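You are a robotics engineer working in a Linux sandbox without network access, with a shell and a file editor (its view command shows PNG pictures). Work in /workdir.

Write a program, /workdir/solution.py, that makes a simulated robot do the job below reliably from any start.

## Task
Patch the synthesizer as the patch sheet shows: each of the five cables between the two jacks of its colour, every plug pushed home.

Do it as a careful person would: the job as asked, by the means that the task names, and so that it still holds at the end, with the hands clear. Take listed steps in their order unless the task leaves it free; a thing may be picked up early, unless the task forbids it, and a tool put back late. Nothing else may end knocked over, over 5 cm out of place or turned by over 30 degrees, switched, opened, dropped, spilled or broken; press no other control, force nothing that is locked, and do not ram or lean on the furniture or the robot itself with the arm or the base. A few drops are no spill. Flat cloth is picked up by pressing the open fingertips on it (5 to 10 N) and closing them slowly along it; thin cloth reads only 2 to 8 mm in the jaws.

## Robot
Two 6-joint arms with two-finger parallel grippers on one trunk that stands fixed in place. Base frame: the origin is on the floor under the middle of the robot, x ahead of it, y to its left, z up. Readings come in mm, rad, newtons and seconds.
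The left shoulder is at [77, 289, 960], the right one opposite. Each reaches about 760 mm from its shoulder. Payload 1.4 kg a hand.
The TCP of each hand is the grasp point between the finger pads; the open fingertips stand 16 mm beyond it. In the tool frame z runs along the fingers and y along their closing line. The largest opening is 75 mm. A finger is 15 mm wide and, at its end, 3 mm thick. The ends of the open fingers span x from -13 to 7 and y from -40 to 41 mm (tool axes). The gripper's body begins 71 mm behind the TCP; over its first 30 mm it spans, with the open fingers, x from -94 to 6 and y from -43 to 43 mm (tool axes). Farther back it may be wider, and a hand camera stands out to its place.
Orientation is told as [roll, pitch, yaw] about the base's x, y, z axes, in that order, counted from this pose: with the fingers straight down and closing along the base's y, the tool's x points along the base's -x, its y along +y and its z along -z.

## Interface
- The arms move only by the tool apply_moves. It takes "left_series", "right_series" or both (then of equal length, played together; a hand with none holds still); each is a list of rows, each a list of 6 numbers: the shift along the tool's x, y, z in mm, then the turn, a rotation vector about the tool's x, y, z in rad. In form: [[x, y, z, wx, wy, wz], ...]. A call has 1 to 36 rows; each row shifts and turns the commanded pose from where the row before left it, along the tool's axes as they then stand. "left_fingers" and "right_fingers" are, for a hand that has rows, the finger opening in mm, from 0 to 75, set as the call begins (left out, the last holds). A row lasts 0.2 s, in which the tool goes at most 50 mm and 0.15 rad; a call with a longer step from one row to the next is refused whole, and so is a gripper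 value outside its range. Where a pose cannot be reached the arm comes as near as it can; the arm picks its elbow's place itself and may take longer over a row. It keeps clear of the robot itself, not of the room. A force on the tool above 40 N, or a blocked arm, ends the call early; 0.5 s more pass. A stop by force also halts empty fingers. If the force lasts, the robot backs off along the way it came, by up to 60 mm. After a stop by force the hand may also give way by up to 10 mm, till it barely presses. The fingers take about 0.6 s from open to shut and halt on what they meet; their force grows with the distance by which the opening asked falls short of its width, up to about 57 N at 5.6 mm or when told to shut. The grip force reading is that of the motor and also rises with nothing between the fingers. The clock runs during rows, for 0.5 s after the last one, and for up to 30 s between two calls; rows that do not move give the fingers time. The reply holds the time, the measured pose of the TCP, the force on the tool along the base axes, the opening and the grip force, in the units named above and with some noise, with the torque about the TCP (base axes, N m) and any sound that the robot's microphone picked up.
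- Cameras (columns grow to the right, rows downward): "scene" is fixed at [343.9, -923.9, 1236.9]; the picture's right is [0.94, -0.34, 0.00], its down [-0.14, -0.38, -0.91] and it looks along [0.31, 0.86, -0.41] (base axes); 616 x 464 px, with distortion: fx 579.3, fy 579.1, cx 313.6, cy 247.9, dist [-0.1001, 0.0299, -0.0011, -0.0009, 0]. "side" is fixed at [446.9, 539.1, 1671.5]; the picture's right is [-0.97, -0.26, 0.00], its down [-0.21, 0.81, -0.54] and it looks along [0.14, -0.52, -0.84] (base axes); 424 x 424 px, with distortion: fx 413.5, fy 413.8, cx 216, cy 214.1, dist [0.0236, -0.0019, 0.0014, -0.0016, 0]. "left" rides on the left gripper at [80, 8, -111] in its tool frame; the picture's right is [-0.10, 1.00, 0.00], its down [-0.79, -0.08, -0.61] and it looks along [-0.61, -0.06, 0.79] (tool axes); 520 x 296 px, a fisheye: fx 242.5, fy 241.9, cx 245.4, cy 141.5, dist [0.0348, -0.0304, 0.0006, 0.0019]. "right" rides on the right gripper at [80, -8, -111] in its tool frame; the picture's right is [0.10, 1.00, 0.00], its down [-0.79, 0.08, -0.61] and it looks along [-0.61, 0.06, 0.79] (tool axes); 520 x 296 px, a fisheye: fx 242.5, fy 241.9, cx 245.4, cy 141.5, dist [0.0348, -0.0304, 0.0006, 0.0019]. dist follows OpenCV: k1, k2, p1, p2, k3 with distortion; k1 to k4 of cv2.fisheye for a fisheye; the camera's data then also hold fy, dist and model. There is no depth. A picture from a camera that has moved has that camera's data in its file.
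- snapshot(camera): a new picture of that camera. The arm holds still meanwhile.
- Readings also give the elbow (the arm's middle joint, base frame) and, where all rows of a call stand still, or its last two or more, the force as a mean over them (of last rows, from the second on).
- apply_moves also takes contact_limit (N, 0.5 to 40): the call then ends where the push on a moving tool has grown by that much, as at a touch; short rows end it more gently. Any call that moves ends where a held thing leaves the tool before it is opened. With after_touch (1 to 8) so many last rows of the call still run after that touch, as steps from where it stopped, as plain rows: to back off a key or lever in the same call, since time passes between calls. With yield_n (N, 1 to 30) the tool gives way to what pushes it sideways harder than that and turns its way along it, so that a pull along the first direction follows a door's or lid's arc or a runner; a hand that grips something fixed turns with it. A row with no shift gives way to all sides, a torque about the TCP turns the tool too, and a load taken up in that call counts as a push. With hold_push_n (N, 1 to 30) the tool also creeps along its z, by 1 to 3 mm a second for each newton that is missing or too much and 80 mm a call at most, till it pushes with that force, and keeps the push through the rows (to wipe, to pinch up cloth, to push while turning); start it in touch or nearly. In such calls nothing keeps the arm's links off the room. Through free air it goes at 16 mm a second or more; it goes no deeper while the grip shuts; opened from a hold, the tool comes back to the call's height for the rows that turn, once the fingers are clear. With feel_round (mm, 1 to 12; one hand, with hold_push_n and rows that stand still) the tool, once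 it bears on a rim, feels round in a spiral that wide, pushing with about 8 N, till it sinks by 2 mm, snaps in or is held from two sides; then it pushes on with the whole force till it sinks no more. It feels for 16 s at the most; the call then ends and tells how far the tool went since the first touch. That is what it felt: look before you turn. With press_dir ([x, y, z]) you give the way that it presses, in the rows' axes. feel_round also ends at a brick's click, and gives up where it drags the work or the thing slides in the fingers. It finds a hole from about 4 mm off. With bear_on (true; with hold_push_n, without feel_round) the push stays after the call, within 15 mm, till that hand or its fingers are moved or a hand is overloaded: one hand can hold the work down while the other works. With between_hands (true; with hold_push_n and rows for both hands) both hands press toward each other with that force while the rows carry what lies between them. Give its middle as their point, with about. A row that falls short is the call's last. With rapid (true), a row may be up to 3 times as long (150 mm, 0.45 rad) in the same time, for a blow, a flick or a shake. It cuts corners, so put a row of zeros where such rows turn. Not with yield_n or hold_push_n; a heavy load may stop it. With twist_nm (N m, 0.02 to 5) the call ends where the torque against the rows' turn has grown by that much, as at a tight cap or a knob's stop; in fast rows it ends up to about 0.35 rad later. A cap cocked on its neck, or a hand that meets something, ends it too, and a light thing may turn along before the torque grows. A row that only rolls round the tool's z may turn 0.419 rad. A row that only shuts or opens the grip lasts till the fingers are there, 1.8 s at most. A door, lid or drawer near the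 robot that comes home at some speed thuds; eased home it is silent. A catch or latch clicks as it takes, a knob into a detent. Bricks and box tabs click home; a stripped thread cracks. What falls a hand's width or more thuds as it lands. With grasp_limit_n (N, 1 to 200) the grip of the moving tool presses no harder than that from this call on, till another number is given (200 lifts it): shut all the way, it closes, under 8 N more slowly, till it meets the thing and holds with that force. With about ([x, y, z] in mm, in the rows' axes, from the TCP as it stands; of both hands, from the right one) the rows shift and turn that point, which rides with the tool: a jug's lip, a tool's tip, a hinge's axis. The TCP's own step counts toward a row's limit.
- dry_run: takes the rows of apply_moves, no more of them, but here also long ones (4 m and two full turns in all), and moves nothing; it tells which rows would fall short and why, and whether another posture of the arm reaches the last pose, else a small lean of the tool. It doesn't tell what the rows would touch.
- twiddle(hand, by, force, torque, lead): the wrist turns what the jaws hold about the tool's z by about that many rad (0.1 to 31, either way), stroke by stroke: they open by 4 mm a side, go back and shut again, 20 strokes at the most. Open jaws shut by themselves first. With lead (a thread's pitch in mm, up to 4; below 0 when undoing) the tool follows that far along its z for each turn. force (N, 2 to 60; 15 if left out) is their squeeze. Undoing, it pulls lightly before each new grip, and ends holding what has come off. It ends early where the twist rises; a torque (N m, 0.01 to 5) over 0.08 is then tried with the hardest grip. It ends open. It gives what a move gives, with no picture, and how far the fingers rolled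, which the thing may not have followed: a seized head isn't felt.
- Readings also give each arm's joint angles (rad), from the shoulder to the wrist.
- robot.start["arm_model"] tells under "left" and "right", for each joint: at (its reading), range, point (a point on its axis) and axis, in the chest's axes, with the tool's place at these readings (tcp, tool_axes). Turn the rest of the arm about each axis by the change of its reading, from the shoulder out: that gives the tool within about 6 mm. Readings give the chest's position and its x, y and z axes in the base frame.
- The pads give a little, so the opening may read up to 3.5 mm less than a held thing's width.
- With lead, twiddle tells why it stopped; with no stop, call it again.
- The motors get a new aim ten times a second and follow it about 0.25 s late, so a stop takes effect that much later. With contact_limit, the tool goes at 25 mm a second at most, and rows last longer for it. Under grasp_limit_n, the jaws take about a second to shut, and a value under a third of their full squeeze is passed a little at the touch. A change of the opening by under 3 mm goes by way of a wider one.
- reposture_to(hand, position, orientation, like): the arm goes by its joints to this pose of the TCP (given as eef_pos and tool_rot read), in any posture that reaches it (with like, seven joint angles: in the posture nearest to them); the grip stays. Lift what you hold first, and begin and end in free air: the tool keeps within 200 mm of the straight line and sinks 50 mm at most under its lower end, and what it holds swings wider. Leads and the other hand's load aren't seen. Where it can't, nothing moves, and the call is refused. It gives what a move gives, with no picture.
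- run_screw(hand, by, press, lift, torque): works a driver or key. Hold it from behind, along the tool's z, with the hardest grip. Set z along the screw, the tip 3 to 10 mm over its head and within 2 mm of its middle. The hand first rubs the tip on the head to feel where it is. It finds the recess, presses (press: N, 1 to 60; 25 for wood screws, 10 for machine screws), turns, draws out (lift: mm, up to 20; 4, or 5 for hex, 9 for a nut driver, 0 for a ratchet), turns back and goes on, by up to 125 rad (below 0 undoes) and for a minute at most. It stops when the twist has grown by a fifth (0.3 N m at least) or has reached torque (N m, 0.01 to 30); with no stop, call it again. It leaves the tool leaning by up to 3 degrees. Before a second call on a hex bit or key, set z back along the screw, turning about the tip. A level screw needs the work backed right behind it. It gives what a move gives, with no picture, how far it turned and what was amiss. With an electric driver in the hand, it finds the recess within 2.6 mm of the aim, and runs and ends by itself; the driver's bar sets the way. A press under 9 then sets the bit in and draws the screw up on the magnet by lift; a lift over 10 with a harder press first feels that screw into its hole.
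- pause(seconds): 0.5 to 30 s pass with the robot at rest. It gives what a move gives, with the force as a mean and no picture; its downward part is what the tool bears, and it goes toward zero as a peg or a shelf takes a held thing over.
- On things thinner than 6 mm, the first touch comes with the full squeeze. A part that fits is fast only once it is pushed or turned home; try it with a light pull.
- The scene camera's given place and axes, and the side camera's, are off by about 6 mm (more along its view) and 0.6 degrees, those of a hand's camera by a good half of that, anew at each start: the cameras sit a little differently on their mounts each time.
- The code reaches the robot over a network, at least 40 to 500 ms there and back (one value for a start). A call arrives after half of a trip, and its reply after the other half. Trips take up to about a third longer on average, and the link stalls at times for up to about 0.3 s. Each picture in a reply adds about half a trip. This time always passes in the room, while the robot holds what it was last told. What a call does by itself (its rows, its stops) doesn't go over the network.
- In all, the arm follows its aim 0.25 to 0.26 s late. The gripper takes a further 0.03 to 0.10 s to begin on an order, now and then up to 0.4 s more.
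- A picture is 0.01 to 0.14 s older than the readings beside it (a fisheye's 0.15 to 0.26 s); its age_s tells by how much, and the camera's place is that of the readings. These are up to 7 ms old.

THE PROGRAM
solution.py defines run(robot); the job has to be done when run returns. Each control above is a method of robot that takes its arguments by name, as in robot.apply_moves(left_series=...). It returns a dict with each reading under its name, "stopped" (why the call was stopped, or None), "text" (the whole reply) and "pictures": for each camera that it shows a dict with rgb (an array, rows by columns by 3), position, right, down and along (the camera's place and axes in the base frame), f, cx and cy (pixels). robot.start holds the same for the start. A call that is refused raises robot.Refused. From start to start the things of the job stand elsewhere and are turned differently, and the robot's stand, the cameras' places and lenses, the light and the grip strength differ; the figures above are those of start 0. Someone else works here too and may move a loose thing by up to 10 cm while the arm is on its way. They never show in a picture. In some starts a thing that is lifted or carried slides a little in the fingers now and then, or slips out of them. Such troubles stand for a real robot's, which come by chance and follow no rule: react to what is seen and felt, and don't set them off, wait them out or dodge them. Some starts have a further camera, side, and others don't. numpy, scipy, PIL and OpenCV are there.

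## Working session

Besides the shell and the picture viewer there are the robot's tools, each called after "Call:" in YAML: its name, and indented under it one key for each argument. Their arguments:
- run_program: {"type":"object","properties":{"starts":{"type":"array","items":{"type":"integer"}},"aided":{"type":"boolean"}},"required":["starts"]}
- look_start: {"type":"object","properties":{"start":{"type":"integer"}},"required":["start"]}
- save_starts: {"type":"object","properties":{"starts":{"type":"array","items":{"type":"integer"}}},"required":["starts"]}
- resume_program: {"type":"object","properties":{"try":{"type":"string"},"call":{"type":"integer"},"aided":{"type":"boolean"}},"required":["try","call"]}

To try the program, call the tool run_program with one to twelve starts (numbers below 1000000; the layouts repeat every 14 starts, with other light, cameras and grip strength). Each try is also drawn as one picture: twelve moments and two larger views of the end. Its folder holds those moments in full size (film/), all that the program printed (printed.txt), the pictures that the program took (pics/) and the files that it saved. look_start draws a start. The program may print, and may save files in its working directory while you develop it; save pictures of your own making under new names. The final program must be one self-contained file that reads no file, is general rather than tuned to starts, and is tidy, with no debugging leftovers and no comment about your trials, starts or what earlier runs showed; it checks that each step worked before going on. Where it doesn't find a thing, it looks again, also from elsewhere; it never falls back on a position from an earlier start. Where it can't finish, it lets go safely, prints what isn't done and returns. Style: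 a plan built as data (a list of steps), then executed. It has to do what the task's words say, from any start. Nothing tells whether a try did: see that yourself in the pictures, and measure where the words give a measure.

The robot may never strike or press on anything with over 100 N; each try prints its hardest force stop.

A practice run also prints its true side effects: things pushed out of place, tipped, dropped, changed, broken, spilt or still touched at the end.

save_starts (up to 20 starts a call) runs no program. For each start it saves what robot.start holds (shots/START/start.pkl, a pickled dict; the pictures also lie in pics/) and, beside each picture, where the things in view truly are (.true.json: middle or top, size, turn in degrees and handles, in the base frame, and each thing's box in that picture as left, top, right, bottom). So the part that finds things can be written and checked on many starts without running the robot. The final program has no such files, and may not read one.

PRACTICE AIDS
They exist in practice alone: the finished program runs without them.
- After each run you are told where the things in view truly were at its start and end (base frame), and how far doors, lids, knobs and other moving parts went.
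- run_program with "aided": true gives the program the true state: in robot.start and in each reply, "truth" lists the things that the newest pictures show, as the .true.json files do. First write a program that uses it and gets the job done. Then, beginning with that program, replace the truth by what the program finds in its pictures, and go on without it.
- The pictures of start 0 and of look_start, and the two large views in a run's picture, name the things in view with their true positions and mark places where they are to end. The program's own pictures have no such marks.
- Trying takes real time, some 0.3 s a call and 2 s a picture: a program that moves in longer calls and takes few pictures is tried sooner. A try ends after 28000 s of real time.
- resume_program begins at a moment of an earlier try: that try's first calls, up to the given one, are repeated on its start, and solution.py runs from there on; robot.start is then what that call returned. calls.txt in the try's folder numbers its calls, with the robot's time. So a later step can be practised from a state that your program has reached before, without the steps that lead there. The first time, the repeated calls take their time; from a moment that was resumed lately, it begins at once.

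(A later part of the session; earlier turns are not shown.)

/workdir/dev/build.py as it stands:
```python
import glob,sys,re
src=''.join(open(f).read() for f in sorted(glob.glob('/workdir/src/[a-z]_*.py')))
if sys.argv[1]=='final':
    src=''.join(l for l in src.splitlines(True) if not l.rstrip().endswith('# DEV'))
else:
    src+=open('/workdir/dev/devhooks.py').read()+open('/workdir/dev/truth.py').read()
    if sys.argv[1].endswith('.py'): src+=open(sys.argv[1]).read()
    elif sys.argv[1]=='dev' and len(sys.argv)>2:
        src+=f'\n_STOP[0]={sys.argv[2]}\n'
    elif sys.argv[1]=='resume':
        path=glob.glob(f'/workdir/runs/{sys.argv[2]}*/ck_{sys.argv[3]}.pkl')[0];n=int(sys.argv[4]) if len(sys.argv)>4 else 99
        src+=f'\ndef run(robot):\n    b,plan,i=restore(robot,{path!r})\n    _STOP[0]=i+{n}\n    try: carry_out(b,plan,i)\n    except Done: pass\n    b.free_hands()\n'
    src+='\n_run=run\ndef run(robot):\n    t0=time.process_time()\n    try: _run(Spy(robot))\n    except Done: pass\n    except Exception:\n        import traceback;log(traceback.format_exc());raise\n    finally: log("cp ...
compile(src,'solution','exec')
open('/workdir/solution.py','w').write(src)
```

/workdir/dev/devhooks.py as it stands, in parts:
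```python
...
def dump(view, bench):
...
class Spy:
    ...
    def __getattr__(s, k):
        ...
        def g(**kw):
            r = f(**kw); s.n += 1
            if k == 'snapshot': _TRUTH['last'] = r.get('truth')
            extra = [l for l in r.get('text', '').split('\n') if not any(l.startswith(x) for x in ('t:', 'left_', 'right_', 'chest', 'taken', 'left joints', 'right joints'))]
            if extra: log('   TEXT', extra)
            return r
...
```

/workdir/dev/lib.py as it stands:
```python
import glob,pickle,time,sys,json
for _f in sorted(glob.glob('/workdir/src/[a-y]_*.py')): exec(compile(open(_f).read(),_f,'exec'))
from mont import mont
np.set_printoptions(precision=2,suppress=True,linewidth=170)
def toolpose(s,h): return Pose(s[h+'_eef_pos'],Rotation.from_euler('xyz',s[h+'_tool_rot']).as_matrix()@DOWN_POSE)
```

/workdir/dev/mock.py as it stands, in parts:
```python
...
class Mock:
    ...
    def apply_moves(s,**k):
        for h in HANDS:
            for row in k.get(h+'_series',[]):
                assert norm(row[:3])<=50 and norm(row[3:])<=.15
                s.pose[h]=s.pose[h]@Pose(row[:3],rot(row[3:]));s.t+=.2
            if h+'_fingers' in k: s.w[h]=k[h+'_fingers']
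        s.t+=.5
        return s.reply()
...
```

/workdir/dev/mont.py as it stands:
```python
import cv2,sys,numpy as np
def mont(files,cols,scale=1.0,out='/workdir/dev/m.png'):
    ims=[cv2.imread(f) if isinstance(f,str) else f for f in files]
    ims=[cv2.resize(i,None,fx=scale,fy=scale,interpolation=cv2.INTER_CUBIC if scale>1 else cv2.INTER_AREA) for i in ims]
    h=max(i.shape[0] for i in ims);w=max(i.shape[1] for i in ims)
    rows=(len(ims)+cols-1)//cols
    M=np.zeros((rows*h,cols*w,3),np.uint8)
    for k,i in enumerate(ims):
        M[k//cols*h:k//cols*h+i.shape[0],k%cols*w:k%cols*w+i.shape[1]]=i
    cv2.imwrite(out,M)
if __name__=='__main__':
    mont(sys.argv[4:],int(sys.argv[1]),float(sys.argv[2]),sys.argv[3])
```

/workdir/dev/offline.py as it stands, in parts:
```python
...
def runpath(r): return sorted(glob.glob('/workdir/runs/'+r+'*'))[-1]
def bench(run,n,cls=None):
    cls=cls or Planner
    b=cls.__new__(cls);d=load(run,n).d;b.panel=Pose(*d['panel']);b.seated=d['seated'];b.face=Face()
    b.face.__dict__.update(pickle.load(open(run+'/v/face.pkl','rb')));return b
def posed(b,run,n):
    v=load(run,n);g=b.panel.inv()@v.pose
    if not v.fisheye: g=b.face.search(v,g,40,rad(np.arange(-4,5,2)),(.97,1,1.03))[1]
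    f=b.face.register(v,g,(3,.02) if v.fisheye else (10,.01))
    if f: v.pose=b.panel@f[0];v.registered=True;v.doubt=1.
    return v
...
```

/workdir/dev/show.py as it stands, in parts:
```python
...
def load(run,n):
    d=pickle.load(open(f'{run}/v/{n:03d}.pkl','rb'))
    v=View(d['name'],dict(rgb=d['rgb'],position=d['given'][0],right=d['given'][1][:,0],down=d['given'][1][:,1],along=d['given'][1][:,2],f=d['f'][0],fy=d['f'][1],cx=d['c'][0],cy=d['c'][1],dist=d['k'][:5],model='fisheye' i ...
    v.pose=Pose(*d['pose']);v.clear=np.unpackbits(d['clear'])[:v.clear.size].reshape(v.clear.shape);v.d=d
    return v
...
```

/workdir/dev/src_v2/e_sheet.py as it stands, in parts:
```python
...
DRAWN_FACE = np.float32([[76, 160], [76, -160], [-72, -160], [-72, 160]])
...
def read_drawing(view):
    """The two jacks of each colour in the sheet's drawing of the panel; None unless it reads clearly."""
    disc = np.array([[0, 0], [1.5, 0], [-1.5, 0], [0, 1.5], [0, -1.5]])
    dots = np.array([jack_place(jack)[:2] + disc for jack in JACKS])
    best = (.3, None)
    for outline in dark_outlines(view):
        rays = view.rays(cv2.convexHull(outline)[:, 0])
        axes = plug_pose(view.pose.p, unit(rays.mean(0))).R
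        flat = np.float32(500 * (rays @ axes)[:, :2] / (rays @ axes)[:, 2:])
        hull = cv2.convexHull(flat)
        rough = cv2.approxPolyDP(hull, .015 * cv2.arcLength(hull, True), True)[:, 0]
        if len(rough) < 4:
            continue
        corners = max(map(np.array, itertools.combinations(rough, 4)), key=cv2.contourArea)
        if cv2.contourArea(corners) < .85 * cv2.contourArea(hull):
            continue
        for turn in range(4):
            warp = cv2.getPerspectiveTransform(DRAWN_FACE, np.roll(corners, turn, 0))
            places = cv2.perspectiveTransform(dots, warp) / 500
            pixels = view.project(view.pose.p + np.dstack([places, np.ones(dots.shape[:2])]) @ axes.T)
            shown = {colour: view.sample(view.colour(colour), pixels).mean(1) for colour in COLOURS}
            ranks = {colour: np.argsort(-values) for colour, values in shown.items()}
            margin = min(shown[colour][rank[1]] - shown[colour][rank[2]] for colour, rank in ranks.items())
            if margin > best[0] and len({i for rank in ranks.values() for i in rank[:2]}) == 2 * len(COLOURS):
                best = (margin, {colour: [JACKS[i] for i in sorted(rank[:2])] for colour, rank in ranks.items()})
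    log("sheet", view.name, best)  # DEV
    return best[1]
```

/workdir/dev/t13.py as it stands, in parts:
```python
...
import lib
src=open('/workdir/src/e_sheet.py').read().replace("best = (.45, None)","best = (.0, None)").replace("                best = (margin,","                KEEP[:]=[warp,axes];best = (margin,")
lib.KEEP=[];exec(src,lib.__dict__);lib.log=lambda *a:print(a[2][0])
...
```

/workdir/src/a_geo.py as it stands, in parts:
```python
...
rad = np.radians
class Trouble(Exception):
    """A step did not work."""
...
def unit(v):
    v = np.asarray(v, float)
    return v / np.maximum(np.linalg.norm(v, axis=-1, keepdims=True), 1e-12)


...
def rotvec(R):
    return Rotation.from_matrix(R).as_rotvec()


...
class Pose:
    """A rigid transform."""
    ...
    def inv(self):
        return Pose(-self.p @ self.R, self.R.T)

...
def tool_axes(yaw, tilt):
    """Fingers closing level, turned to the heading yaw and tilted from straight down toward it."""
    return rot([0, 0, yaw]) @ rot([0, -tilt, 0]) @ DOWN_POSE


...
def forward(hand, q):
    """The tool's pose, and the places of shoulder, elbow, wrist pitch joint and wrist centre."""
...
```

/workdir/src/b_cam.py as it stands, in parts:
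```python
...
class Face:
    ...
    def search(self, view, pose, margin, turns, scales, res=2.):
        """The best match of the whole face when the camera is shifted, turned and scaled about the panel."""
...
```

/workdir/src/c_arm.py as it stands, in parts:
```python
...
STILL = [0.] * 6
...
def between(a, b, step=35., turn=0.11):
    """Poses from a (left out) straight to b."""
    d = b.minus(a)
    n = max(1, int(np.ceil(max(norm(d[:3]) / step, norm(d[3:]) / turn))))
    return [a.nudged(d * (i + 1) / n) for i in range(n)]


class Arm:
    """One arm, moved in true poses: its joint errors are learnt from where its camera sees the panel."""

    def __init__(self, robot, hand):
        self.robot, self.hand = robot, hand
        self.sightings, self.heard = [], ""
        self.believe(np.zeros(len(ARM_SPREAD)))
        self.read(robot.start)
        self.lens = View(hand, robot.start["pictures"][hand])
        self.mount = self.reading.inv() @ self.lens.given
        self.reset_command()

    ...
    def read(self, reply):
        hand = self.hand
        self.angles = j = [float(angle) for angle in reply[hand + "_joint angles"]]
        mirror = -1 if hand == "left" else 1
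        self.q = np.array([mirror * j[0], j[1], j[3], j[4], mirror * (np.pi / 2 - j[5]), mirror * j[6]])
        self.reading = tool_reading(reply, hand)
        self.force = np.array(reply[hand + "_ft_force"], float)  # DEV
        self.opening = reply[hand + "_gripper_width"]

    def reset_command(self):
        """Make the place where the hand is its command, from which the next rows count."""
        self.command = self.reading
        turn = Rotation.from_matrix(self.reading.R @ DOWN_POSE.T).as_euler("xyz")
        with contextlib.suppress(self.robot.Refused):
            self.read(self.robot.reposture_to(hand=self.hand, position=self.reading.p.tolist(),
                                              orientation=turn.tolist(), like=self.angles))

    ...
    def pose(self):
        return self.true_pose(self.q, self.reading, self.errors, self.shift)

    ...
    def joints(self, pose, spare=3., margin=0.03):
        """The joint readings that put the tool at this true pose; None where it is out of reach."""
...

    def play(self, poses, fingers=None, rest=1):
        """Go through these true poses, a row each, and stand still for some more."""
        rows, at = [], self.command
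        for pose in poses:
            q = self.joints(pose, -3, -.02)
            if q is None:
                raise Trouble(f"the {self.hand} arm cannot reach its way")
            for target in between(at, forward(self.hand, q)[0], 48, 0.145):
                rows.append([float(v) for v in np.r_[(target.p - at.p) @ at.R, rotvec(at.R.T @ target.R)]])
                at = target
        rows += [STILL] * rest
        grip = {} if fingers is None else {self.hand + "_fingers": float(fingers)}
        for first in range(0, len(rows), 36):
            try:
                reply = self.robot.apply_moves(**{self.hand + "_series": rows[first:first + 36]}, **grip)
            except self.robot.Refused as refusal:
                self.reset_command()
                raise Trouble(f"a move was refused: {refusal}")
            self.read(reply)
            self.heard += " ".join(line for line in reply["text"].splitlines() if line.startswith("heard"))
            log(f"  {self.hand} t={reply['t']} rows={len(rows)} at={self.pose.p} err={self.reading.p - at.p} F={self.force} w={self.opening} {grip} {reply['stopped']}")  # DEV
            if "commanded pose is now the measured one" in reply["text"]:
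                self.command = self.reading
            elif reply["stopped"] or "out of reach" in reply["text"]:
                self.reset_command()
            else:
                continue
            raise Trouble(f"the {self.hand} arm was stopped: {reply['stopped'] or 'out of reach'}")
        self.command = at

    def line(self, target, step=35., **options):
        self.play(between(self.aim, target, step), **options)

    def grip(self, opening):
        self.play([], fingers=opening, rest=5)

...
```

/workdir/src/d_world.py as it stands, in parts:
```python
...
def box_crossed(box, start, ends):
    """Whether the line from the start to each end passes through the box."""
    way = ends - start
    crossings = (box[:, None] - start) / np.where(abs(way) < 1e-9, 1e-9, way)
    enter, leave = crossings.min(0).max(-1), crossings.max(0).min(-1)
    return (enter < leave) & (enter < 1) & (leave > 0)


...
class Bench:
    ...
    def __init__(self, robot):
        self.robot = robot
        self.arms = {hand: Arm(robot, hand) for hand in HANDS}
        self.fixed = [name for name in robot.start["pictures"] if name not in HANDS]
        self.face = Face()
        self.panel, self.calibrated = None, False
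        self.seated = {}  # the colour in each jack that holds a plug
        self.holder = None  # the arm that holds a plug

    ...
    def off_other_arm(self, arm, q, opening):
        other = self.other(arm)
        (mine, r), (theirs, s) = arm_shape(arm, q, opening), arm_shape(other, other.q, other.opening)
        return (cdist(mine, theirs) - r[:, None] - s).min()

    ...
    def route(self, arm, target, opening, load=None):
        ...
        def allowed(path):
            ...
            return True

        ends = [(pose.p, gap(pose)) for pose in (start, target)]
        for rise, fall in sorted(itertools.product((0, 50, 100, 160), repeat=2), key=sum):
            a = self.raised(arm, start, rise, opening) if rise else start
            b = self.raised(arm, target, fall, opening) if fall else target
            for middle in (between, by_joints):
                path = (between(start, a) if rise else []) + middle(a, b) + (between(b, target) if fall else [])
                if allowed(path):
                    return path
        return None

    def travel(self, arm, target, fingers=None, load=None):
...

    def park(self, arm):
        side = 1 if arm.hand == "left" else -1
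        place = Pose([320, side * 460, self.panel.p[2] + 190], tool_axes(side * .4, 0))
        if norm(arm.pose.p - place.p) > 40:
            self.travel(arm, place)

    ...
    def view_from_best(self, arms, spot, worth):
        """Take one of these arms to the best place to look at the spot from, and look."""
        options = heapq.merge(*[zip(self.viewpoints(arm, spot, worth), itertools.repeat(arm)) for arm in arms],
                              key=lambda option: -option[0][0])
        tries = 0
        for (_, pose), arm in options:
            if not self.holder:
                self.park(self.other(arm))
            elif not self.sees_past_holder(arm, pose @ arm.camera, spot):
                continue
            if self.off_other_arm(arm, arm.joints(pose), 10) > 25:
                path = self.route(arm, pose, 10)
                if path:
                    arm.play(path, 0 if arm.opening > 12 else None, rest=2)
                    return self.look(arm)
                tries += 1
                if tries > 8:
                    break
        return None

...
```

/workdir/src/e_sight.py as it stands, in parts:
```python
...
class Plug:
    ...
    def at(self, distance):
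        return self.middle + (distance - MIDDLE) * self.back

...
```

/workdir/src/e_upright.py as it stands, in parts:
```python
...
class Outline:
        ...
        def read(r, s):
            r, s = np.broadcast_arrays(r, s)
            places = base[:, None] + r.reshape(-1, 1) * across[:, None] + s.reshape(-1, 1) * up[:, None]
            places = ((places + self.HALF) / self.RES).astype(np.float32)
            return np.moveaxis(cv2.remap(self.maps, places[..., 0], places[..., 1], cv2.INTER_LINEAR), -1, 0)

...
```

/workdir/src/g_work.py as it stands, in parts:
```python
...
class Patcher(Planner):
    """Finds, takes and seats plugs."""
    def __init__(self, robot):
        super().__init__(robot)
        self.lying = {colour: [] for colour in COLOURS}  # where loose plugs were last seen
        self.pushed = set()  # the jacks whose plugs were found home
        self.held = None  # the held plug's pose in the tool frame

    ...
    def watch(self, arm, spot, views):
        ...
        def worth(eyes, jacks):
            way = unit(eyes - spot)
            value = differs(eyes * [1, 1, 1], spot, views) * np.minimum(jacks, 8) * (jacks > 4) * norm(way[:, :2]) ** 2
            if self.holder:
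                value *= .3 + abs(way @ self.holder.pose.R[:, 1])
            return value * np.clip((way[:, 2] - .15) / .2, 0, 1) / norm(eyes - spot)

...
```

View /workdir/dev/m.png

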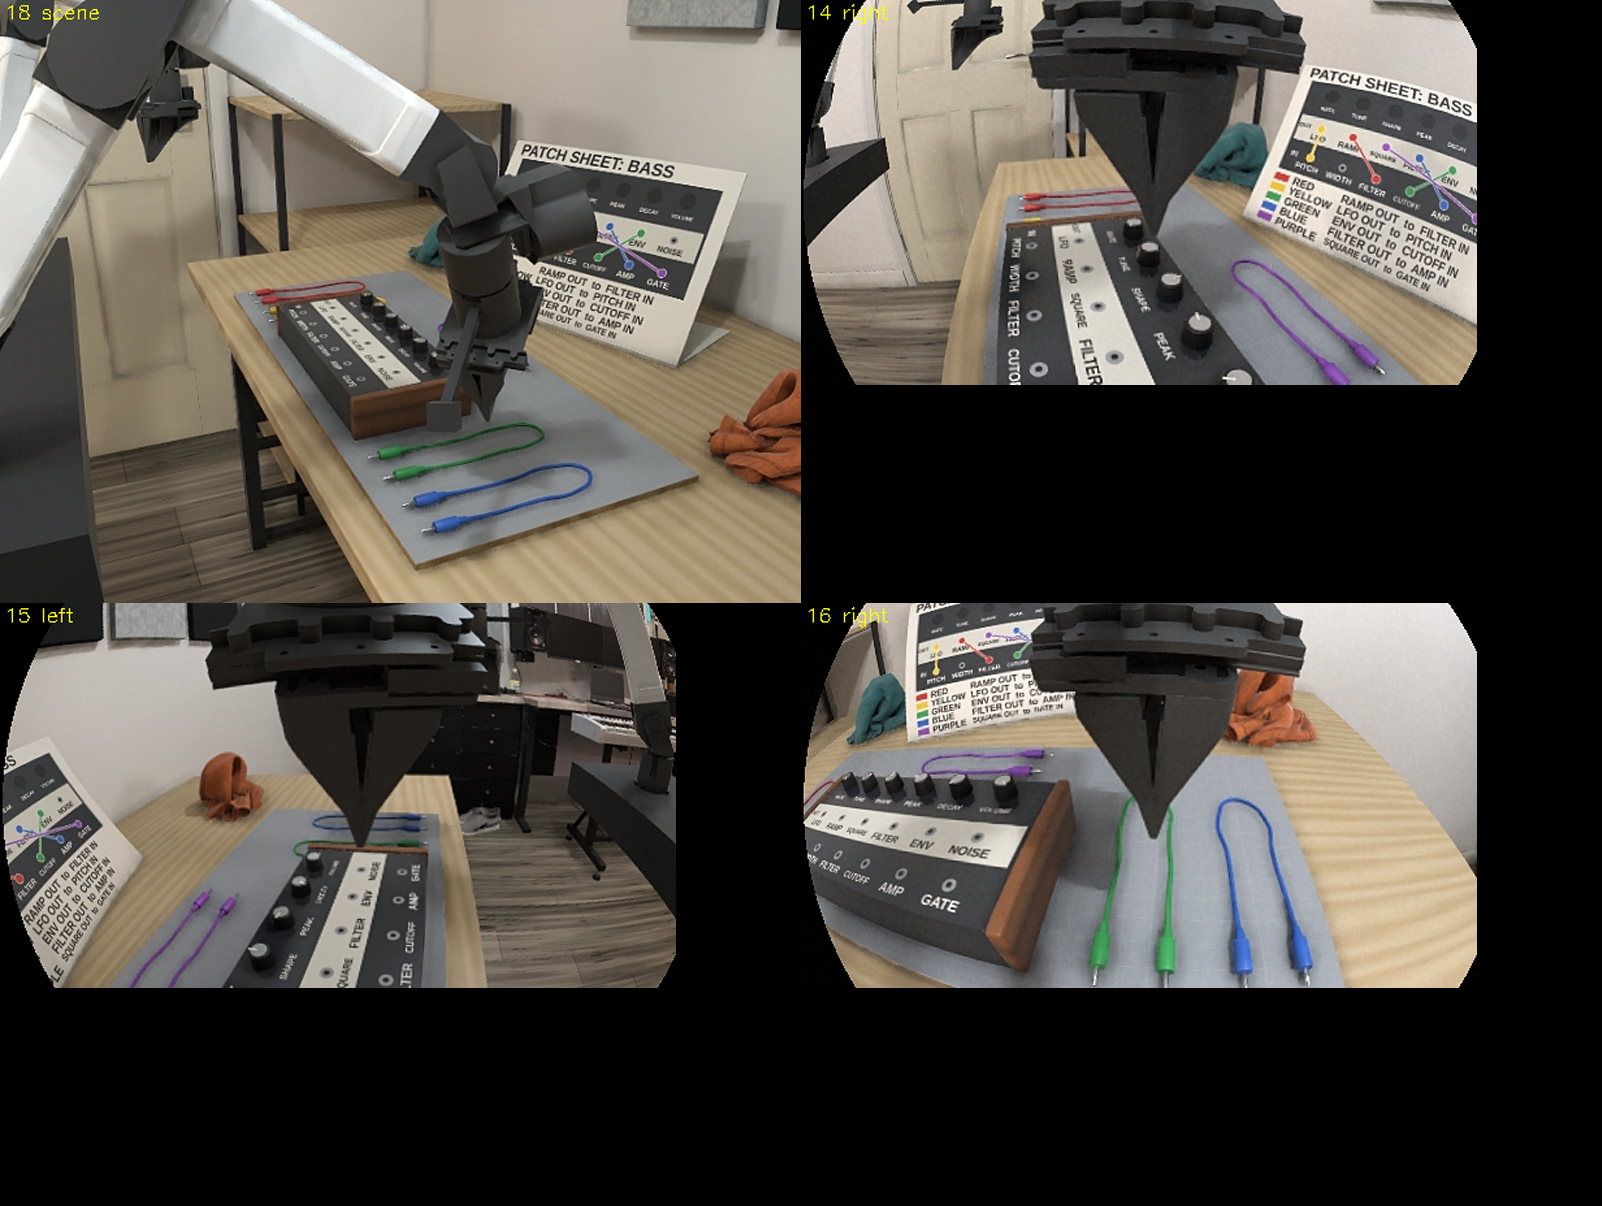

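```bash
cd /workdir; python3 - <<'E'
import json,glob
for s in (0,2,8,12):
    f=sorted(glob.glob(f'shots/{s}/pics/*scene*.true.json'))
    if not f: f=sorted(glob.glob(f'shots/{s}/**/*.true.json',recursive=True))
    d=json.load(open(f[0]))
    d=d if isinstance(d,list) else d.get('things',d)
    for t in d:
        if 'plug' not in t['name'] and 'cable' not in t['name']: print(s,{k:v for k,v in t.items() if k not in('box',)})
E
cat dev/mock.py dev/t30.py
```

```text
0 {'name': 'desk synthesizer', 'centre': [528.0, -5.0, 777.0], 'size': [344.0, 154.0, 66.0], 'yaw': -90.0, 'tilt': 0, 'foot_top_z': [744.0, 810.0]}
2 {'name': 'desk synthesizer', 'centre': [525.0, -50.0, 777.0], 'size': [344.0, 154.0, 66.0], 'yaw': -90.0, 'tilt': 0, 'foot_top_z': [744.0, 810.0]}
8 {'name': 'desk synthesizer', 'centre': [465.0, 99.0, 777.0], 'size': [344.0, 154.0, 66.0], 'yaw': -134.0, 'tilt': 0, 'foot_top_z': [744.0, 810.0]}
12 {'name': 'desk synthesizer', 'centre': [468.0, -93.0, 777.0], 'size': [344.0, 154.0, 66.0], 'yaw': -45.0, 'tilt': 0, 'foot_top_z': [744.0, 810.0]}
from lib import *
import os
os.makedirs('/tmp/mock',exist_ok=True);os.chdir('/tmp/mock')
if os.path.exists('log.txt'): os.remove('log.txt')
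import lib
exec(open('/workdir/dev/devhooks.py').read(),lib.__dict__)
from lib import *
from lib import _TRUTH
class Mock:
    Refused=RuntimeError
    def __init__(s,st):
        s.start=pickle.load(open(f'/workdir/shots/{st}/start.pkl','rb'));s.t=0
        s.pose={h:toolpose(s.start,h) for h in HANDS};s.w={h:75. for h in HANDS}
        s.mount={h:s.pose[h].inv()@View(h,s.start['pictures'][h]).given for h in HANDS}
        for c in s.start['pictures']:
            for t in json.load(open(f'/workdir/shots/{st}/pics/000_{c}.true.json'))['things']:
                if 'synth' in t['name']: s.panel=Pose(np.array(t['centre'])+[0,0,17],rot([0,0,rad(t['yaw']+90)]))@Pose([-2,0,0])
        if not hasattr(s,'panel'): s.panel=Pose([523,-50,794])
        s.tex=cv2.imread('/workdir/dev/face0.png')[::-1,::-1].copy()
    def reply(s):
        r=dict(t=round(s.t,1),stopped=None,text='',pictures={})
        for h in HANDS:
            q=inverse(h,s.pose[h])[0];m=-1 if h=='left' else 1
            r[h+'_eef_pos']=s.pose[h].p;r[h+'_tool_rot']=Rotation.from_matrix(s.pose[h].R@DOWN_POSE.T).as_euler('xyz');r[h+'_ft_force']=[0,0,0];r[h+'_gripper_width']=s.w[h]
            r[h+'_joint angles']=[m*q[0],q[1],0,q[2],q[3],np.pi/2-m*q[4],m*q[5]]
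        return r
    def apply_moves(s,**k):
        for h in HANDS:
            for row in k.get(h+'_series',[]):
                assert norm(row[:3])<=50 and norm(row[3:])<=.15
                s.pose[h]=s.pose[h]@Pose(row[:3],rot(row[3:]));s.t+=.2
            if h+'_fingers' in k: s.w[h]=k[h+'_fingers']
        s.t+=.5
        return s.reply()
    def reposture_to(s,hand,position,orientation,like=None):
        s.pose[hand]=Pose(position,Rotation.from_euler('xyz',orientation).as_matrix()@DOWN_POSE);return s.reply()
    def snapshot(s,camera):
        d=dict(s.start['pictures'][camera])
        if camera in HANDS:
            c=s.pose[camera]@s.mount[camera];d.update(position=c.p,right=c.R[:,0],down=c.R[:,1],along=c.R[:,2])
            v=View(camera,d);uv=np.stack(np.meshgrid(np.arange(1040),np.arange(592)),-1)/2-.25
            P=(s.panel.inv()@v.on_level(uv,s.panel.p[2])).astype(np.float32)
            d['rgb']=cv2.resize(cv2.remap(s.tex,(P[...,1]-FACE_Y[0])*2-.5,(P[...,0]-FACE_X[0])*2-.5,cv2.INTER_LINEAR,borderValue=(90,90,90)),(520,296),interpolation=cv2.INTER_AREA)
        return dict(pictures={camera:d},text='')
from mock import *
import lib
lib.log=lambda *a:print('     ',*a)
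def hairpin(o,a,n):
    pts=[o+a*s+n*sg*(22-6*max(0,s-100)/60) for sg in (-1,1) for s in np.arange(35,165,8)]
    tg=[a]*len(pts)
    for ph in rad(np.arange(-90,91,30)):
        pts.append(o+a*(170+16*np.cos(ph))+n*16*np.sin(ph));tg.append(-a*np.sin(ph)+n*np.cos(ph))
    return np.array(pts),np.array(tg)
X,Y=np.eye(3)[:2];Z=2-PANEL_HEIGHT
rng=np.random.default_rng(int(sys.argv[1]))
for st in map(int,sys.argv[2:]):
    m=Mock(st);b=Patcher(m);b.panel=m.panel.shifted(1.5*UP);P=b.panel
    if int(sys.argv[1]):
        for a in b.arms.values(): a.believe(np.r_[0,0,0,rad(2.7)*rng.normal(size=3).clip(-2,2),np.zeros(12)])
    print('start',st,P.p,round(np.degrees(azimuth(P.R[:,0]))),[a.shift for a in b.arms.values()])
    cab={'purple':(np.array([187,-78,Z]),Y,X,('OUT',2))}
    if st==8: cab.update(yellow=(np.array([-53,240,Z]),X,Y,('OUT',0)),red=(np.array([-53,335,Z]),X,Y,('OUT',1)))
    if st==12: cab.update(green=(np.array([-53,-240,Z]),X,Y,('OUT',4)),blue=(np.array([-53,-335,Z]),X,Y,('OUT',3)))
    for c,(o,a,n,j) in cab.items():
        t=time.time();print('  ',c)
        pts,tg=hairpin(o,a,n);pts=P@pts;tg=tg@P.R.T;plugs=[Plug(P@(o+sg*22*n+4*UP),P.R@a) for sg in (-1,1)]
        d=cdist(pts,[p.middle for p in plugs]).min(1);off=d.max()-d;s=b.seating_costs(j)
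        gs=[b.choose_grasp(p,s) for p in plugs]
        pinch=b.choose_pinch(pts,tg,off)
        if pinch: b.choose_lane(pinch,b.stages_for(c,s,pinch.tool.p)[0])
        else: b.choose_drag(pts,off)
        print('       time',round(time.time()-t,1))
```

```bash
cd /workdir/dev; python3 build.py dev; cat lib.py | head -30; cat > t32.py <<'E'
from offline import *
import inspect
src=open('/workdir/src/e_sheet.py').read().replace("best = (margin, {","OUT[:]=[np.dstack([cv2.perspectiveTransform(DRAWN_FACE[None],warp)/500,np.ones((1,4))])[0]@axes.T];best = (margin, {")
OUT=[];exec(src)
log=lambda *a:None
for r in ('013_start0','013_start2','013_start10','013_start12','013_start203','013_start11','013_start101'):
    run=runpath(r);b=bench(run,12);L=[]
    for n in range(1,20):
        try: v=posed(b,run,n)
        except Exception as e: continue
        if read_drawing(v): L.append((n,v.name,v.pose.p,unit(OUT[0])))
    print(r,[l[:2] for l in L])
    if len(L)>1:
        for k in range(4):
            A=[np.eye(3)-np.outer(l[3][k],l[3][k]) for l in L];print('   ',b.panel.inv()@np.linalg.solve(sum(A),sum(a@l[2] for a,l in zip(A,L))))
E
python3 t32.py
```

```text
import glob,pickle,time,sys,json
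for _f in sorted(glob.glob('/workdir/src/[a-y]_*.py')): exec(compile(open(_f).read(),_f,'exec'))
from mont import mont
np.set_printoptions(precision=2,suppress=True,linewidth=170)
def toolpose(s,h): return Pose(s[h+'_eef_pos'],Rotation.from_euler('xyz',s[h+'_tool_rot']).as_matrix()@DOWN_POSE)
013_start0 [(1, 'scene'), (18, 'scene'), (19, 'side')]
    [471.51 117.45 173.32]
    [ 447.18 -242.4   173.83]
    [ 366.1  -236.84   25.07]
    [391.85 126.65  26.04]
013_start2 [(10, 'right'), (15, 'left')]
    [447.07 132.46 173.24]
    [ 553.03 -214.12  171.58]
    [ 478.31 -241.06   24.97]
    [349.51 105.46  28.75]
013_start10 [(1, 'scene'), (10, 'right')]
    [398.33 242.86 181.44]
    [527.33 -92.36 180.57]
    [ 454.43 -120.19   36.06]
    [325.46 215.89  37.27]
013_start12 [(1, 'scene'), (18, 'scene')]
    [ 136.81 -121.7   279.49]
    [-445.11 -608.06  451.39]
    [ 104.34 -338.17  168.32]
    [-796.6  -878.81  605.74]
013_start203 [(10, 'right'), (15, 'left')]
    [447.07 132.46 173.24]
    [ 553.03 -214.12  171.58]
    [ 478.31 -241.06   24.97]
    [349.51 105.46  28.75]
013_start11 [(1, 'scene'), (6, 'left'), (19, 'side')]
    [431.81 226.78 171.99]
    [ 518.95 -127.43  173.03]
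    [ 439.1  -148.68   26.87]
    [352.5  206.72  26.95]
013_start101 [(1, 'scene'), (10, 'right')]
    [398.33 242.86 181.44]
    [527.33 -92.36 180.57]
    [ 454.43 -120.19   36.06]
    [325.46 215.89  37.27]
```

```bash
cd /workdir/dev; cat > exp7.py <<'E'

def run(robot):
    b=Patcher(robot);b.panel=Pose([523,-50,795.5]);L,R=b.arms['left'],b.arms['right'];out=[]
    rng=np.random.default_rng(0)
    L.grip(10);R.grip(0);b.park(R)
    for hold in (Pose([450,-10,850],tool_axes(rad(-30),rad(70))),Pose([380,-15,850],tool_axes(rad(35),rad(65)))):
        b.travel(L,hold)
        n=0
        while n<70:
            t=Pose(hold.p+[rng.uniform(-80,120),rng.uniform(-200,0),rng.uniform(30,120)],tool_axes(rng.uniform(-.5,1.8),rng.uniform(-.2,.8)))
            q=R.joints(t,10,.1)
            if q is None or not -30<b.off_other_arm(R,q,0)<90: continue
            path=between(R.aim,t,20)[:36]
            if any(R.joints(p) is None for p in path): continue
            rows=[];at=R.command
            for p in path:
                rows.append([float(v) for v in np.r_[(p.p - at.p) @ at.R, rotvec(at.R.T @ p.R)]]);at=p
            r=robot.r.dry_run(right_series=rows);n+=1
            if n<4: log({k:v for k,v in r.items() if k!='pictures'})
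            out.append((L.q,[R.joints(p) for p in path],[b.off_other_arm(R,R.joints(p),0) for p in path],r['text']))
    pickle.dump(out,open('dry.pkl','wb'))
E
python3 build.py exp7.py
```

```text
(no output)
```

Call:
run_program:
  starts: [2]

```text
start 2: the program ran to its end; ended at 28 s after 147 calls; force stops 0; side effects: none; picture: runs/014_start2/film.png
truly, at the start (base frame, mm): red patch cable middle [579.0, 285.0, 746.0]; red patch plug middle [470.0, 307.0, 750.0], turned -90.0 degrees; red patch plug middle [470.0, 263.0, 750.0], turned -90.0 degrees; yellow patch cable middle [579.0, 190.0, 746.0]; yellow patch plug middle [470.0, 212.0, 750.0], turned -90.0 degrees; yellow patch plug middle [470.0, 168.0, 750.0], turned -90.0 degrees; green patch cable middle [579.0, -290.0, 746.0]; green patch plug middle [470.0, -268.0, 750.0], turned -90.0 degrees; green patch plug middle [470.0, -312.0, 750.0], turned -90.0 degrees; blue patch cable middle [579.0, -385.0, 746.0]; blue patch plug middle [470.0, -363.0, 750.0], turned -90.0 degrees; blue patch plug middle [470.0, -407.0, 750.0], turned -90.0 degrees; purple patch cable middle [710.0, -21.0, 746.0]; purple patch plug middle [688.0, -130.0, 750.0], turned 0.0 degrees; purple patch plug middle [732.0, -130.0, 750.0], turned 0.0 degrees; desk synthesizer middle [525.0, -50.0, 777.0], turned -90.0 degrees
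truly, at the end (base frame, mm): red patch cable middle [579.0, 285.0, 746.0]; red patch plug middle [470.0, 307.0, 750.0], turned -90.0 degrees; red patch plug middle [470.0, 263.0, 750.0], turned -90.0 degrees; yellow patch cable middle [579.0, 190.0, 746.0]; yellow patch plug middle [470.0, 212.0, 750.0], turned -90.0 degrees; yellow patch plug middle [470.0, 168.0, 750.0], turned -90.0 degrees; green patch cable middle [579.0, -290.0, 746.0]; green patch plug middle [470.0, -268.0, 750.0], turned -90.0 degrees; green patch plug middle [470.0, -312.0, 750.0], turned -90.0 degrees; blue patch cable middle [579.0, -385.0, 746.0]; blue patch plug middle [470.0, -363.0, 750.0], turned -90.0 degrees; blue patch plug middle [470.0, -407.0, 750.0], turned -90.0 degrees; purple patch cable middle [710.0, -21.0, 746.0]; purple patch plug middle [688.0, -130.0, 750.0], turned 0.0 degrees; purple patch plug middle [732.0, -130.0, 750.0], turned 0.0 degrees; desk synthesizer middle [525.0, -50.0, 777.0], turned -90.0 degrees
```

```bash
cd /workdir; cut -c1-900 runs/014_start2/log.txt | sed -n 5,12p; python3 - <<'E'
import pickle,re,numpy as np
out=pickle.load(open('/workdir/runs/014_start2/dry.pkl','rb'))
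ok=[];bad=[]
for q,qs,ds,t in out:
    m=re.search(r'row (\d+)',t)
    if 'other arm' in t: bad.append((round(ds[int(m.group(1))-1]),round(ds[int(m.group(1))-2])))
    else: ok.append(round(min(ds)))
print(sorted(ok));print(sorted(bad))
print({re.sub(r'[\d.]+','#',t)[:330] for *_,t in out})
E
```

```text
{'stopped': None, 'text': 'every row is in reach', 'every row is in reach': ''}
{'stopped': None, 'text': 'every row is in reach', 'every row is in reach': ''}
{'stopped': None, 'text': 'every row is in reach', 'every row is in reach': ''}
  left t=22.2 rows=13 at=[380.1 -14.5 850.8] err=[0.1 0.5 0.8] F=[-1.   2.1  0.4] w=10.2 {} None
{'stopped': None, 'text': 'right hand would fall short: row 15, 16, 17, 18, 19 (row 15: the arm would meet the other arm; short by 6.0 mm and 0.035 rad; no clear posture reaches the last pose from here; it does with the tool turned by [-0.244, 0.105, 0.0] rad about the base axes)', 'right hand would fall short': 'row 15, 16, 17, 18, 19 (row 15: the arm would meet the other arm; short by 6.0 mm and 0.035 rad; no clear posture reaches the last pose from here; it does with the tool turned by [-0.244, 0.105, 0.0] rad about the base axes)'}
{'stopped': None, 'text': 'every row is in reach', 'every row is in reach': ''}
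{'stopped': None, 'text': 'right hand would fall short: row 18, 19, 20, 21, 22, 23 (row 18: the arm would meet the other arm; short by 16.0 mm and 0.035 rad; no clear posture reaches the last pose from here)', 'right hand would fall short': 'row 18, 19, 20, 21, 22, 23 (row 18: the arm would meet the other arm; short by 16.0 mm and 0.035 rad; no clear posture reaches the last pose from here)'}
cpu 3.03271817
[-12, -7, -7, -6, -6, -6, -5, -4, -4, -3, -3, -3, -2, -2, -1, -1, -1, 0, 1, 1, 2, 2, 2, 3, 3, 4, 4, 5, 5, 7, 7, 9, 10, 11, 13, 14, 14, 14, 14, 15, 16, 17, 18, 19, 20, 24, 25, 26, 28, 31, 33, 34, 36, 36, 37, 38, 39, 39, 41, 41, 42, 42, 43, 44, 44, 45, 46, 47, 49, 49, 51, 51, 51, 52, 52, 53, 53, 56, 56, 59, 59, 60, 61, 61, 61, 61, 62, 66, 66, 67, 68, 68, 69, 70, 71, 72, 72, 73, 73, 74, 78, 79, 79, 80, 81, 82, 83, 84, 84, 84, 85, 88]
[(-9, 1), (-9, 7), (-8, 3), (-6, 13), (-5, 10), (-5, 13), (-3, 9), (-3, 9), (-3, 15), (-2, -4), (-2, 15), (-2, 16), (0, 16), (1, 12), (1, 18), (1, 18), (1, 21), (3, 19), (4, 16), (5, 22), (6, 18), (9, 26), (10, 25), (11, 16), (11, 25), (16, 29), (31, 48), (32, 46)]
{'right hand would fall short: row #, #, #, #, #, # (row #: the arm would meet the other arm; short by # mm and # rad; no clear posture reaches the last pose from here; it does with the tool turned by [-#, -#, -#] rad about the base axes)', 'right hand would fall short: row # (row #: the arm would meet the other arm; short by # mm and # rad; no clear posture reaches the last pose from here; it does with the tool turned by [#, #, #] rad about the base axes)', 'right hand would fall short: row #, # (row #: the arm would meet the other arm; short by # mm and # rad; no clear posture reaches the last pose from here)', 'right hand would fall short: row #, #, #, # (row #: the arm would meet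 the other arm; short by # mm and # rad; no clear posture reaches the last pose from here; it does with the tool turned by [-#, #, #] rad about the base axes)', 'right hand would fall short: row #, #, #, #, #, #, #, #, # (row #: the arm would meet the other arm; short by # mm and # rad; no clear posture reaches the last pose from here; it does with the tool turned by [-#, -#, -#] rad about the base axes)', 'right hand would fall short: row #, #, #, #, # (row #: the arm would meet the other arm; short by # mm and # rad; no clear posture reaches the last pose from here; it does with the tool turned by [-#, #, #] rad about the base axes)', 'right hand would fall short: row #, #, # (row #: the arm would meet the other arm; short by # mm and # rad; no clear posture reaches the last pose from here; it does with the tool turned by [-#, #, #] rad about the base axes)', 'right hand would fall short: row #, #, #, # (row #: the arm would meet the other arm; short by # mm and # rad; no clear posture reaches the last pose from here; it does with the tool turned by [-#, #, -#] rad about the base axes)', 'right hand would fall short: row #, #, # (row #: the arm would meet the other arm; short by # mm and # rad; no clear posture reaches the last pose from here)', 'right hand would fall short: row # (row #: the arm would meet the other arm; short by # mm and # rad; no clear posture reaches the last pose from here)', 'right hand would fall short: row #, #, # (row #: the arm would meet the other arm; short by # mm and # rad; no clear posture reaches the last pose from here; it does with the tool turned by [#, #, #] rad about the base axes)', 'right hand would fall short: row #, # (row #: the arm would meet the other arm; short by # mm and # rad; no clear posture reaches the last pose from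 here; it does with the tool turned by [-#, #, #] rad about the base axes)', 'every row is in reach', 'right hand would fall short: row #, #, #, #, #, #, # (row #: the arm would meet the other arm; short by # mm and # rad; another posture of the arm reaches the last pose)', 'right hand would fall short: row #, #, #, #, #, #, #, # (row #: the arm would meet the other arm; short by # mm and # rad; no clear posture reaches the last pose from here; it does with the tool turned by [-#, #, -#] rad about the base axes)', 'right hand would fall short: row #, #, #, #, #, #, #, # (row #: the arm would meet the other arm; short by # mm and # rad; another posture of the arm reaches the last pose)', 'right hand would fall short: row #, #, #, #, #, # (row #: the arm would meet the other arm; short by # mm and # rad; no clear posture reaches the last pose from here)', 'right hand would fall short: row #, # (row #: the arm would meet the other arm; short by # mm and # rad; no clear posture reaches the last pose from here; it does with the tool turned by [#, #, #] rad about the base axes)'}
```

```bash
cd /workdir; grep "=====\|^grasp\|LYING\|^panel\|^errors" runs/013_start8/log.txt | cut -c1-220; python3 - <<'E'
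import re
def sub(f,a,b,n=1):
    s=open(f).read(); assert s.count(a)>=1,(f,a); open(f,'w').write(s.replace(a,b) if n==0 else s.replace(a,b,n))
W='/workdir/src/'
sub(W+'d_world.py','''    way = ends - start
    crossings = (box[:, None] - start) / np.where(abs(way) < 1e-9, 1e-9, way)
''','''    way = np.where(abs(ends - start) < 1e-9, 1e-9, ends - start)
    crossings = np.array([(corner - start) / way for corner in box])
''')
s=open(W+'c_arm.py').read()
i=s.index('    def play(self'); j=s.index('    def line(self')
s=s[:i]+'''    def rows(self, commands):
        """The rows that lead from the present command through these."""
        return [[float(v) for v in np.r_[(b.p - a.p) @ a.R, rotvec(a.R.T @ b.R)]]
                for a, b in zip([self.command] + commands, commands)]

    def commands(self, poses):
        """The commands, a row apart, that take the tool through these true poses."""
        commands = [self.command]
        for pose in poses:
            q = self.joints(pose, -3, -.02)
            if q is None:
                raise Trouble(f"the {self.hand} arm cannot reach its way")
            commands += between(commands[-1], forward(self.hand, q)[0], 48, 0.145)
        return commands[1:]

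    def objection(self, poses):
        """What the robot itself has against this way; empty if nothing."""
        commands = self.commands(poses)
        try:
            text = self.robot.dry_run(**{self.hand + "_series": self.rows(commands[::-1 - len(commands) // 36][::-1])})["text"]
        except self.robot.Refused:
            return ""
        return text if "fall short" in text else ""

    def play(self, poses, fingers=None, rest=1):
        """Go through these true poses, a row each, and stand still for some more."""
        if poses:
            self.make_way(self, poses)
        commands = self.commands(poses)
        rows = self.rows(commands) + [STILL] * rest
        grip = {} if fingers is None else {self.hand + "_fingers": float(fingers)}
        for first in range(0, len(rows), 36):
            try:
                reply = self.robot.apply_moves(**{self.hand + "_series": rows[first:first + 36]}, **grip)
            except self.robot.Refused as refusal:
                self.reset_command()
                raise Trouble(f"a move was refused: {refusal}")
            self.read(reply)
            self.heard += " ".join(line for line in reply["text"].splitlines() if line.startswith("heard"))
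            log(f"  {self.hand} t={reply['t']} rows={len(rows)} at={self.pose.p} err={self.reading.p - ([self.command] + commands)[-1].p} F={self.force} w={self.opening} {grip} {reply['stopped'] or ''}")  # DEV
            if reply["stopped"] or "out of reach" in reply["text"]:
                self.reset_command()
                raise Trouble(f"the {self.hand} arm was stopped: {reply['stopped'] or 'out of reach'}")
        self.command = commands[-1] if commands else self.command

'''+s[j:]
s=s.replace('''    def __init__(self, robot, hand):
        self.robot, self.hand = robot, hand
''','''    def __init__(self, robot, hand, make_way):
        self.robot, self.hand, self.make_way = robot, hand, make_way
''').replace('float)  # DEV\n        self.opening','float)\n        self.opening')
open(W+'c_arm.py','w').write(s)
sub(W+'d_world.py','Arm(robot, hand) for','Arm(robot, hand, self.make_way) for')
sub(W+'d_world.py','''                if allowed(path):
                    return path
        return None
''','''                if allowed(path) and not arm.objection(path):
                    return path
        return None
''')
sub(W+'d_world.py','''    def park(self, arm):''','''    def make_way(self, arm, poses):
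        """Park the other arm if it is idle and stands in this one's way."""
        other = self.other(arm)
        if other is not self.holder and self.off_other_arm(arm, arm.q, 20) < 110 and "other arm" in arm.objection(poses):
            self.park(other)

    def park(self, arm):''')
sub(W+'d_world.py','''arm.joints(pose), 10) > 25:''','''arm.joints(pose), 10) > 35:''')
sub(W+'d_world.py','''if tries > 8:''','''if tries > 15:''')
sub(W+'g_work.py','eyes * [1, 1, 1]','eyes')
sub(W+'../dev/mock.py','''    def reposture_to''','''    def dry_run(s,**k): return dict(text='every row is in reach')
    def reposture_to''')
sub(W+'../dev/devhooks.py',"if extra: log","extra = [l for l in extra if not l.startswith(('every row', 'stops so far'))]\n            if extra: log")
E
```

```text
errors left [ 0.   0.1 -0.   3.1 -0.3 -0.1] [ 2.2  2.3 -0.4] [-0.2 -0.6 -0.  -0.  -0.   0.2] [0.1 1.  0.8] [13.   1.9 -1.9]
errors right [ 0.  -0.2  0.1  1.7 -2.1 -4.9] [-2.1  1.   1.1] [-0.2 -0.3 -0.1 -0.1  0.2  0.5] [ 0.  -1.  -0.8] [ 7.   8.7 -2.4]
panel [464.8 100.4 798.3] -44.55378675370811 TRUE [463.6 100.4 795.5]
LYING red ['[-50.2 312.7 -46.4] head -1 rise -0 ev 1.6', '[-50.  356.2 -46.2] head -2 rise 1 ev 1.5'] TRUE ['[-49.2 357.4 -45.5] head -0 rise 0', '[-49.2 312.8 -45.5] head -0 rise 0']
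LYING yellow ['[-49.1 261.8 -45.9] head -0 rise -2 ev 1.3', '[-49.1 218.  -45.9] head 0 rise -2 ev 1.3'] TRUE ['[-50.1 261.9 -45.5] head -0 rise 0', '[-49.5 218.  -45.5] head -0 rise 0']
LYING green ['[ -50.  -261.1  -45.3] head -0 rise -2 ev 2.9', '[ -50.1 -217.6  -45.1] head 0 rise -2 ev 1.9'] TRUE ['[ -50.7 -218.3  -45.5] head -0 rise 0', '[ -50.8 -261.4  -45.5] head -0 rise 0']
LYING blue ['[ -49.3 -312.3  -44.2] head 1 rise -2 ev 2.8', '[ -50.4 -355.5  -45.7] head 1 rise 0 ev 2.0'] TRUE ['[ -51.  -313.   -45.5] head -0 rise 0', '[ -51.7 -356.9  -45.5] head -0 rise 0']
LYING purple ['[163.  -75.1 -45.1] head 91 rise -1 ev 3.5', '[206.  -75.  -45.1] head 92 rise 1 ev 2.7'] TRUE ['[165.4 -77.9 -45.5] head 90 rise 0', '[209.2 -78.7 -45.5] head 90 rise 0']
========= a yellow plug into OUT jack 1
LYING yellow ['[-49.3 217.8 -46.1] head -0 rise -2 ev 1.5', '[-48.7 261.8 -46.2] head 0 rise -1 ev 1.3'] TRUE ['[-50.1 261.9 -45.5] head -0 rise 0', '[-49.5 218.  -45.5] head -0 rise 0']
grasp left lean 140 roll 0 skew 0 bite 5.5 direct False cost 10.5 room 16.3 open 28.0
grasp left lean 110 roll 0 skew 0 bite 5.3 direct False cost 10.0 room 44.0 open 28.0
```

```bash
cd /workdir/dev; python3 - <<'E'
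from lib import *
ims=[cv2.imread(sorted(glob.glob(f'/workdir/runs/013_start{s}/film/*.png'))[-1]) for s in (0,2,10,11,203,12)]
print(ims[0].shape);mont(ims,3,1)
E
```

```text
(400, 640, 3)
```

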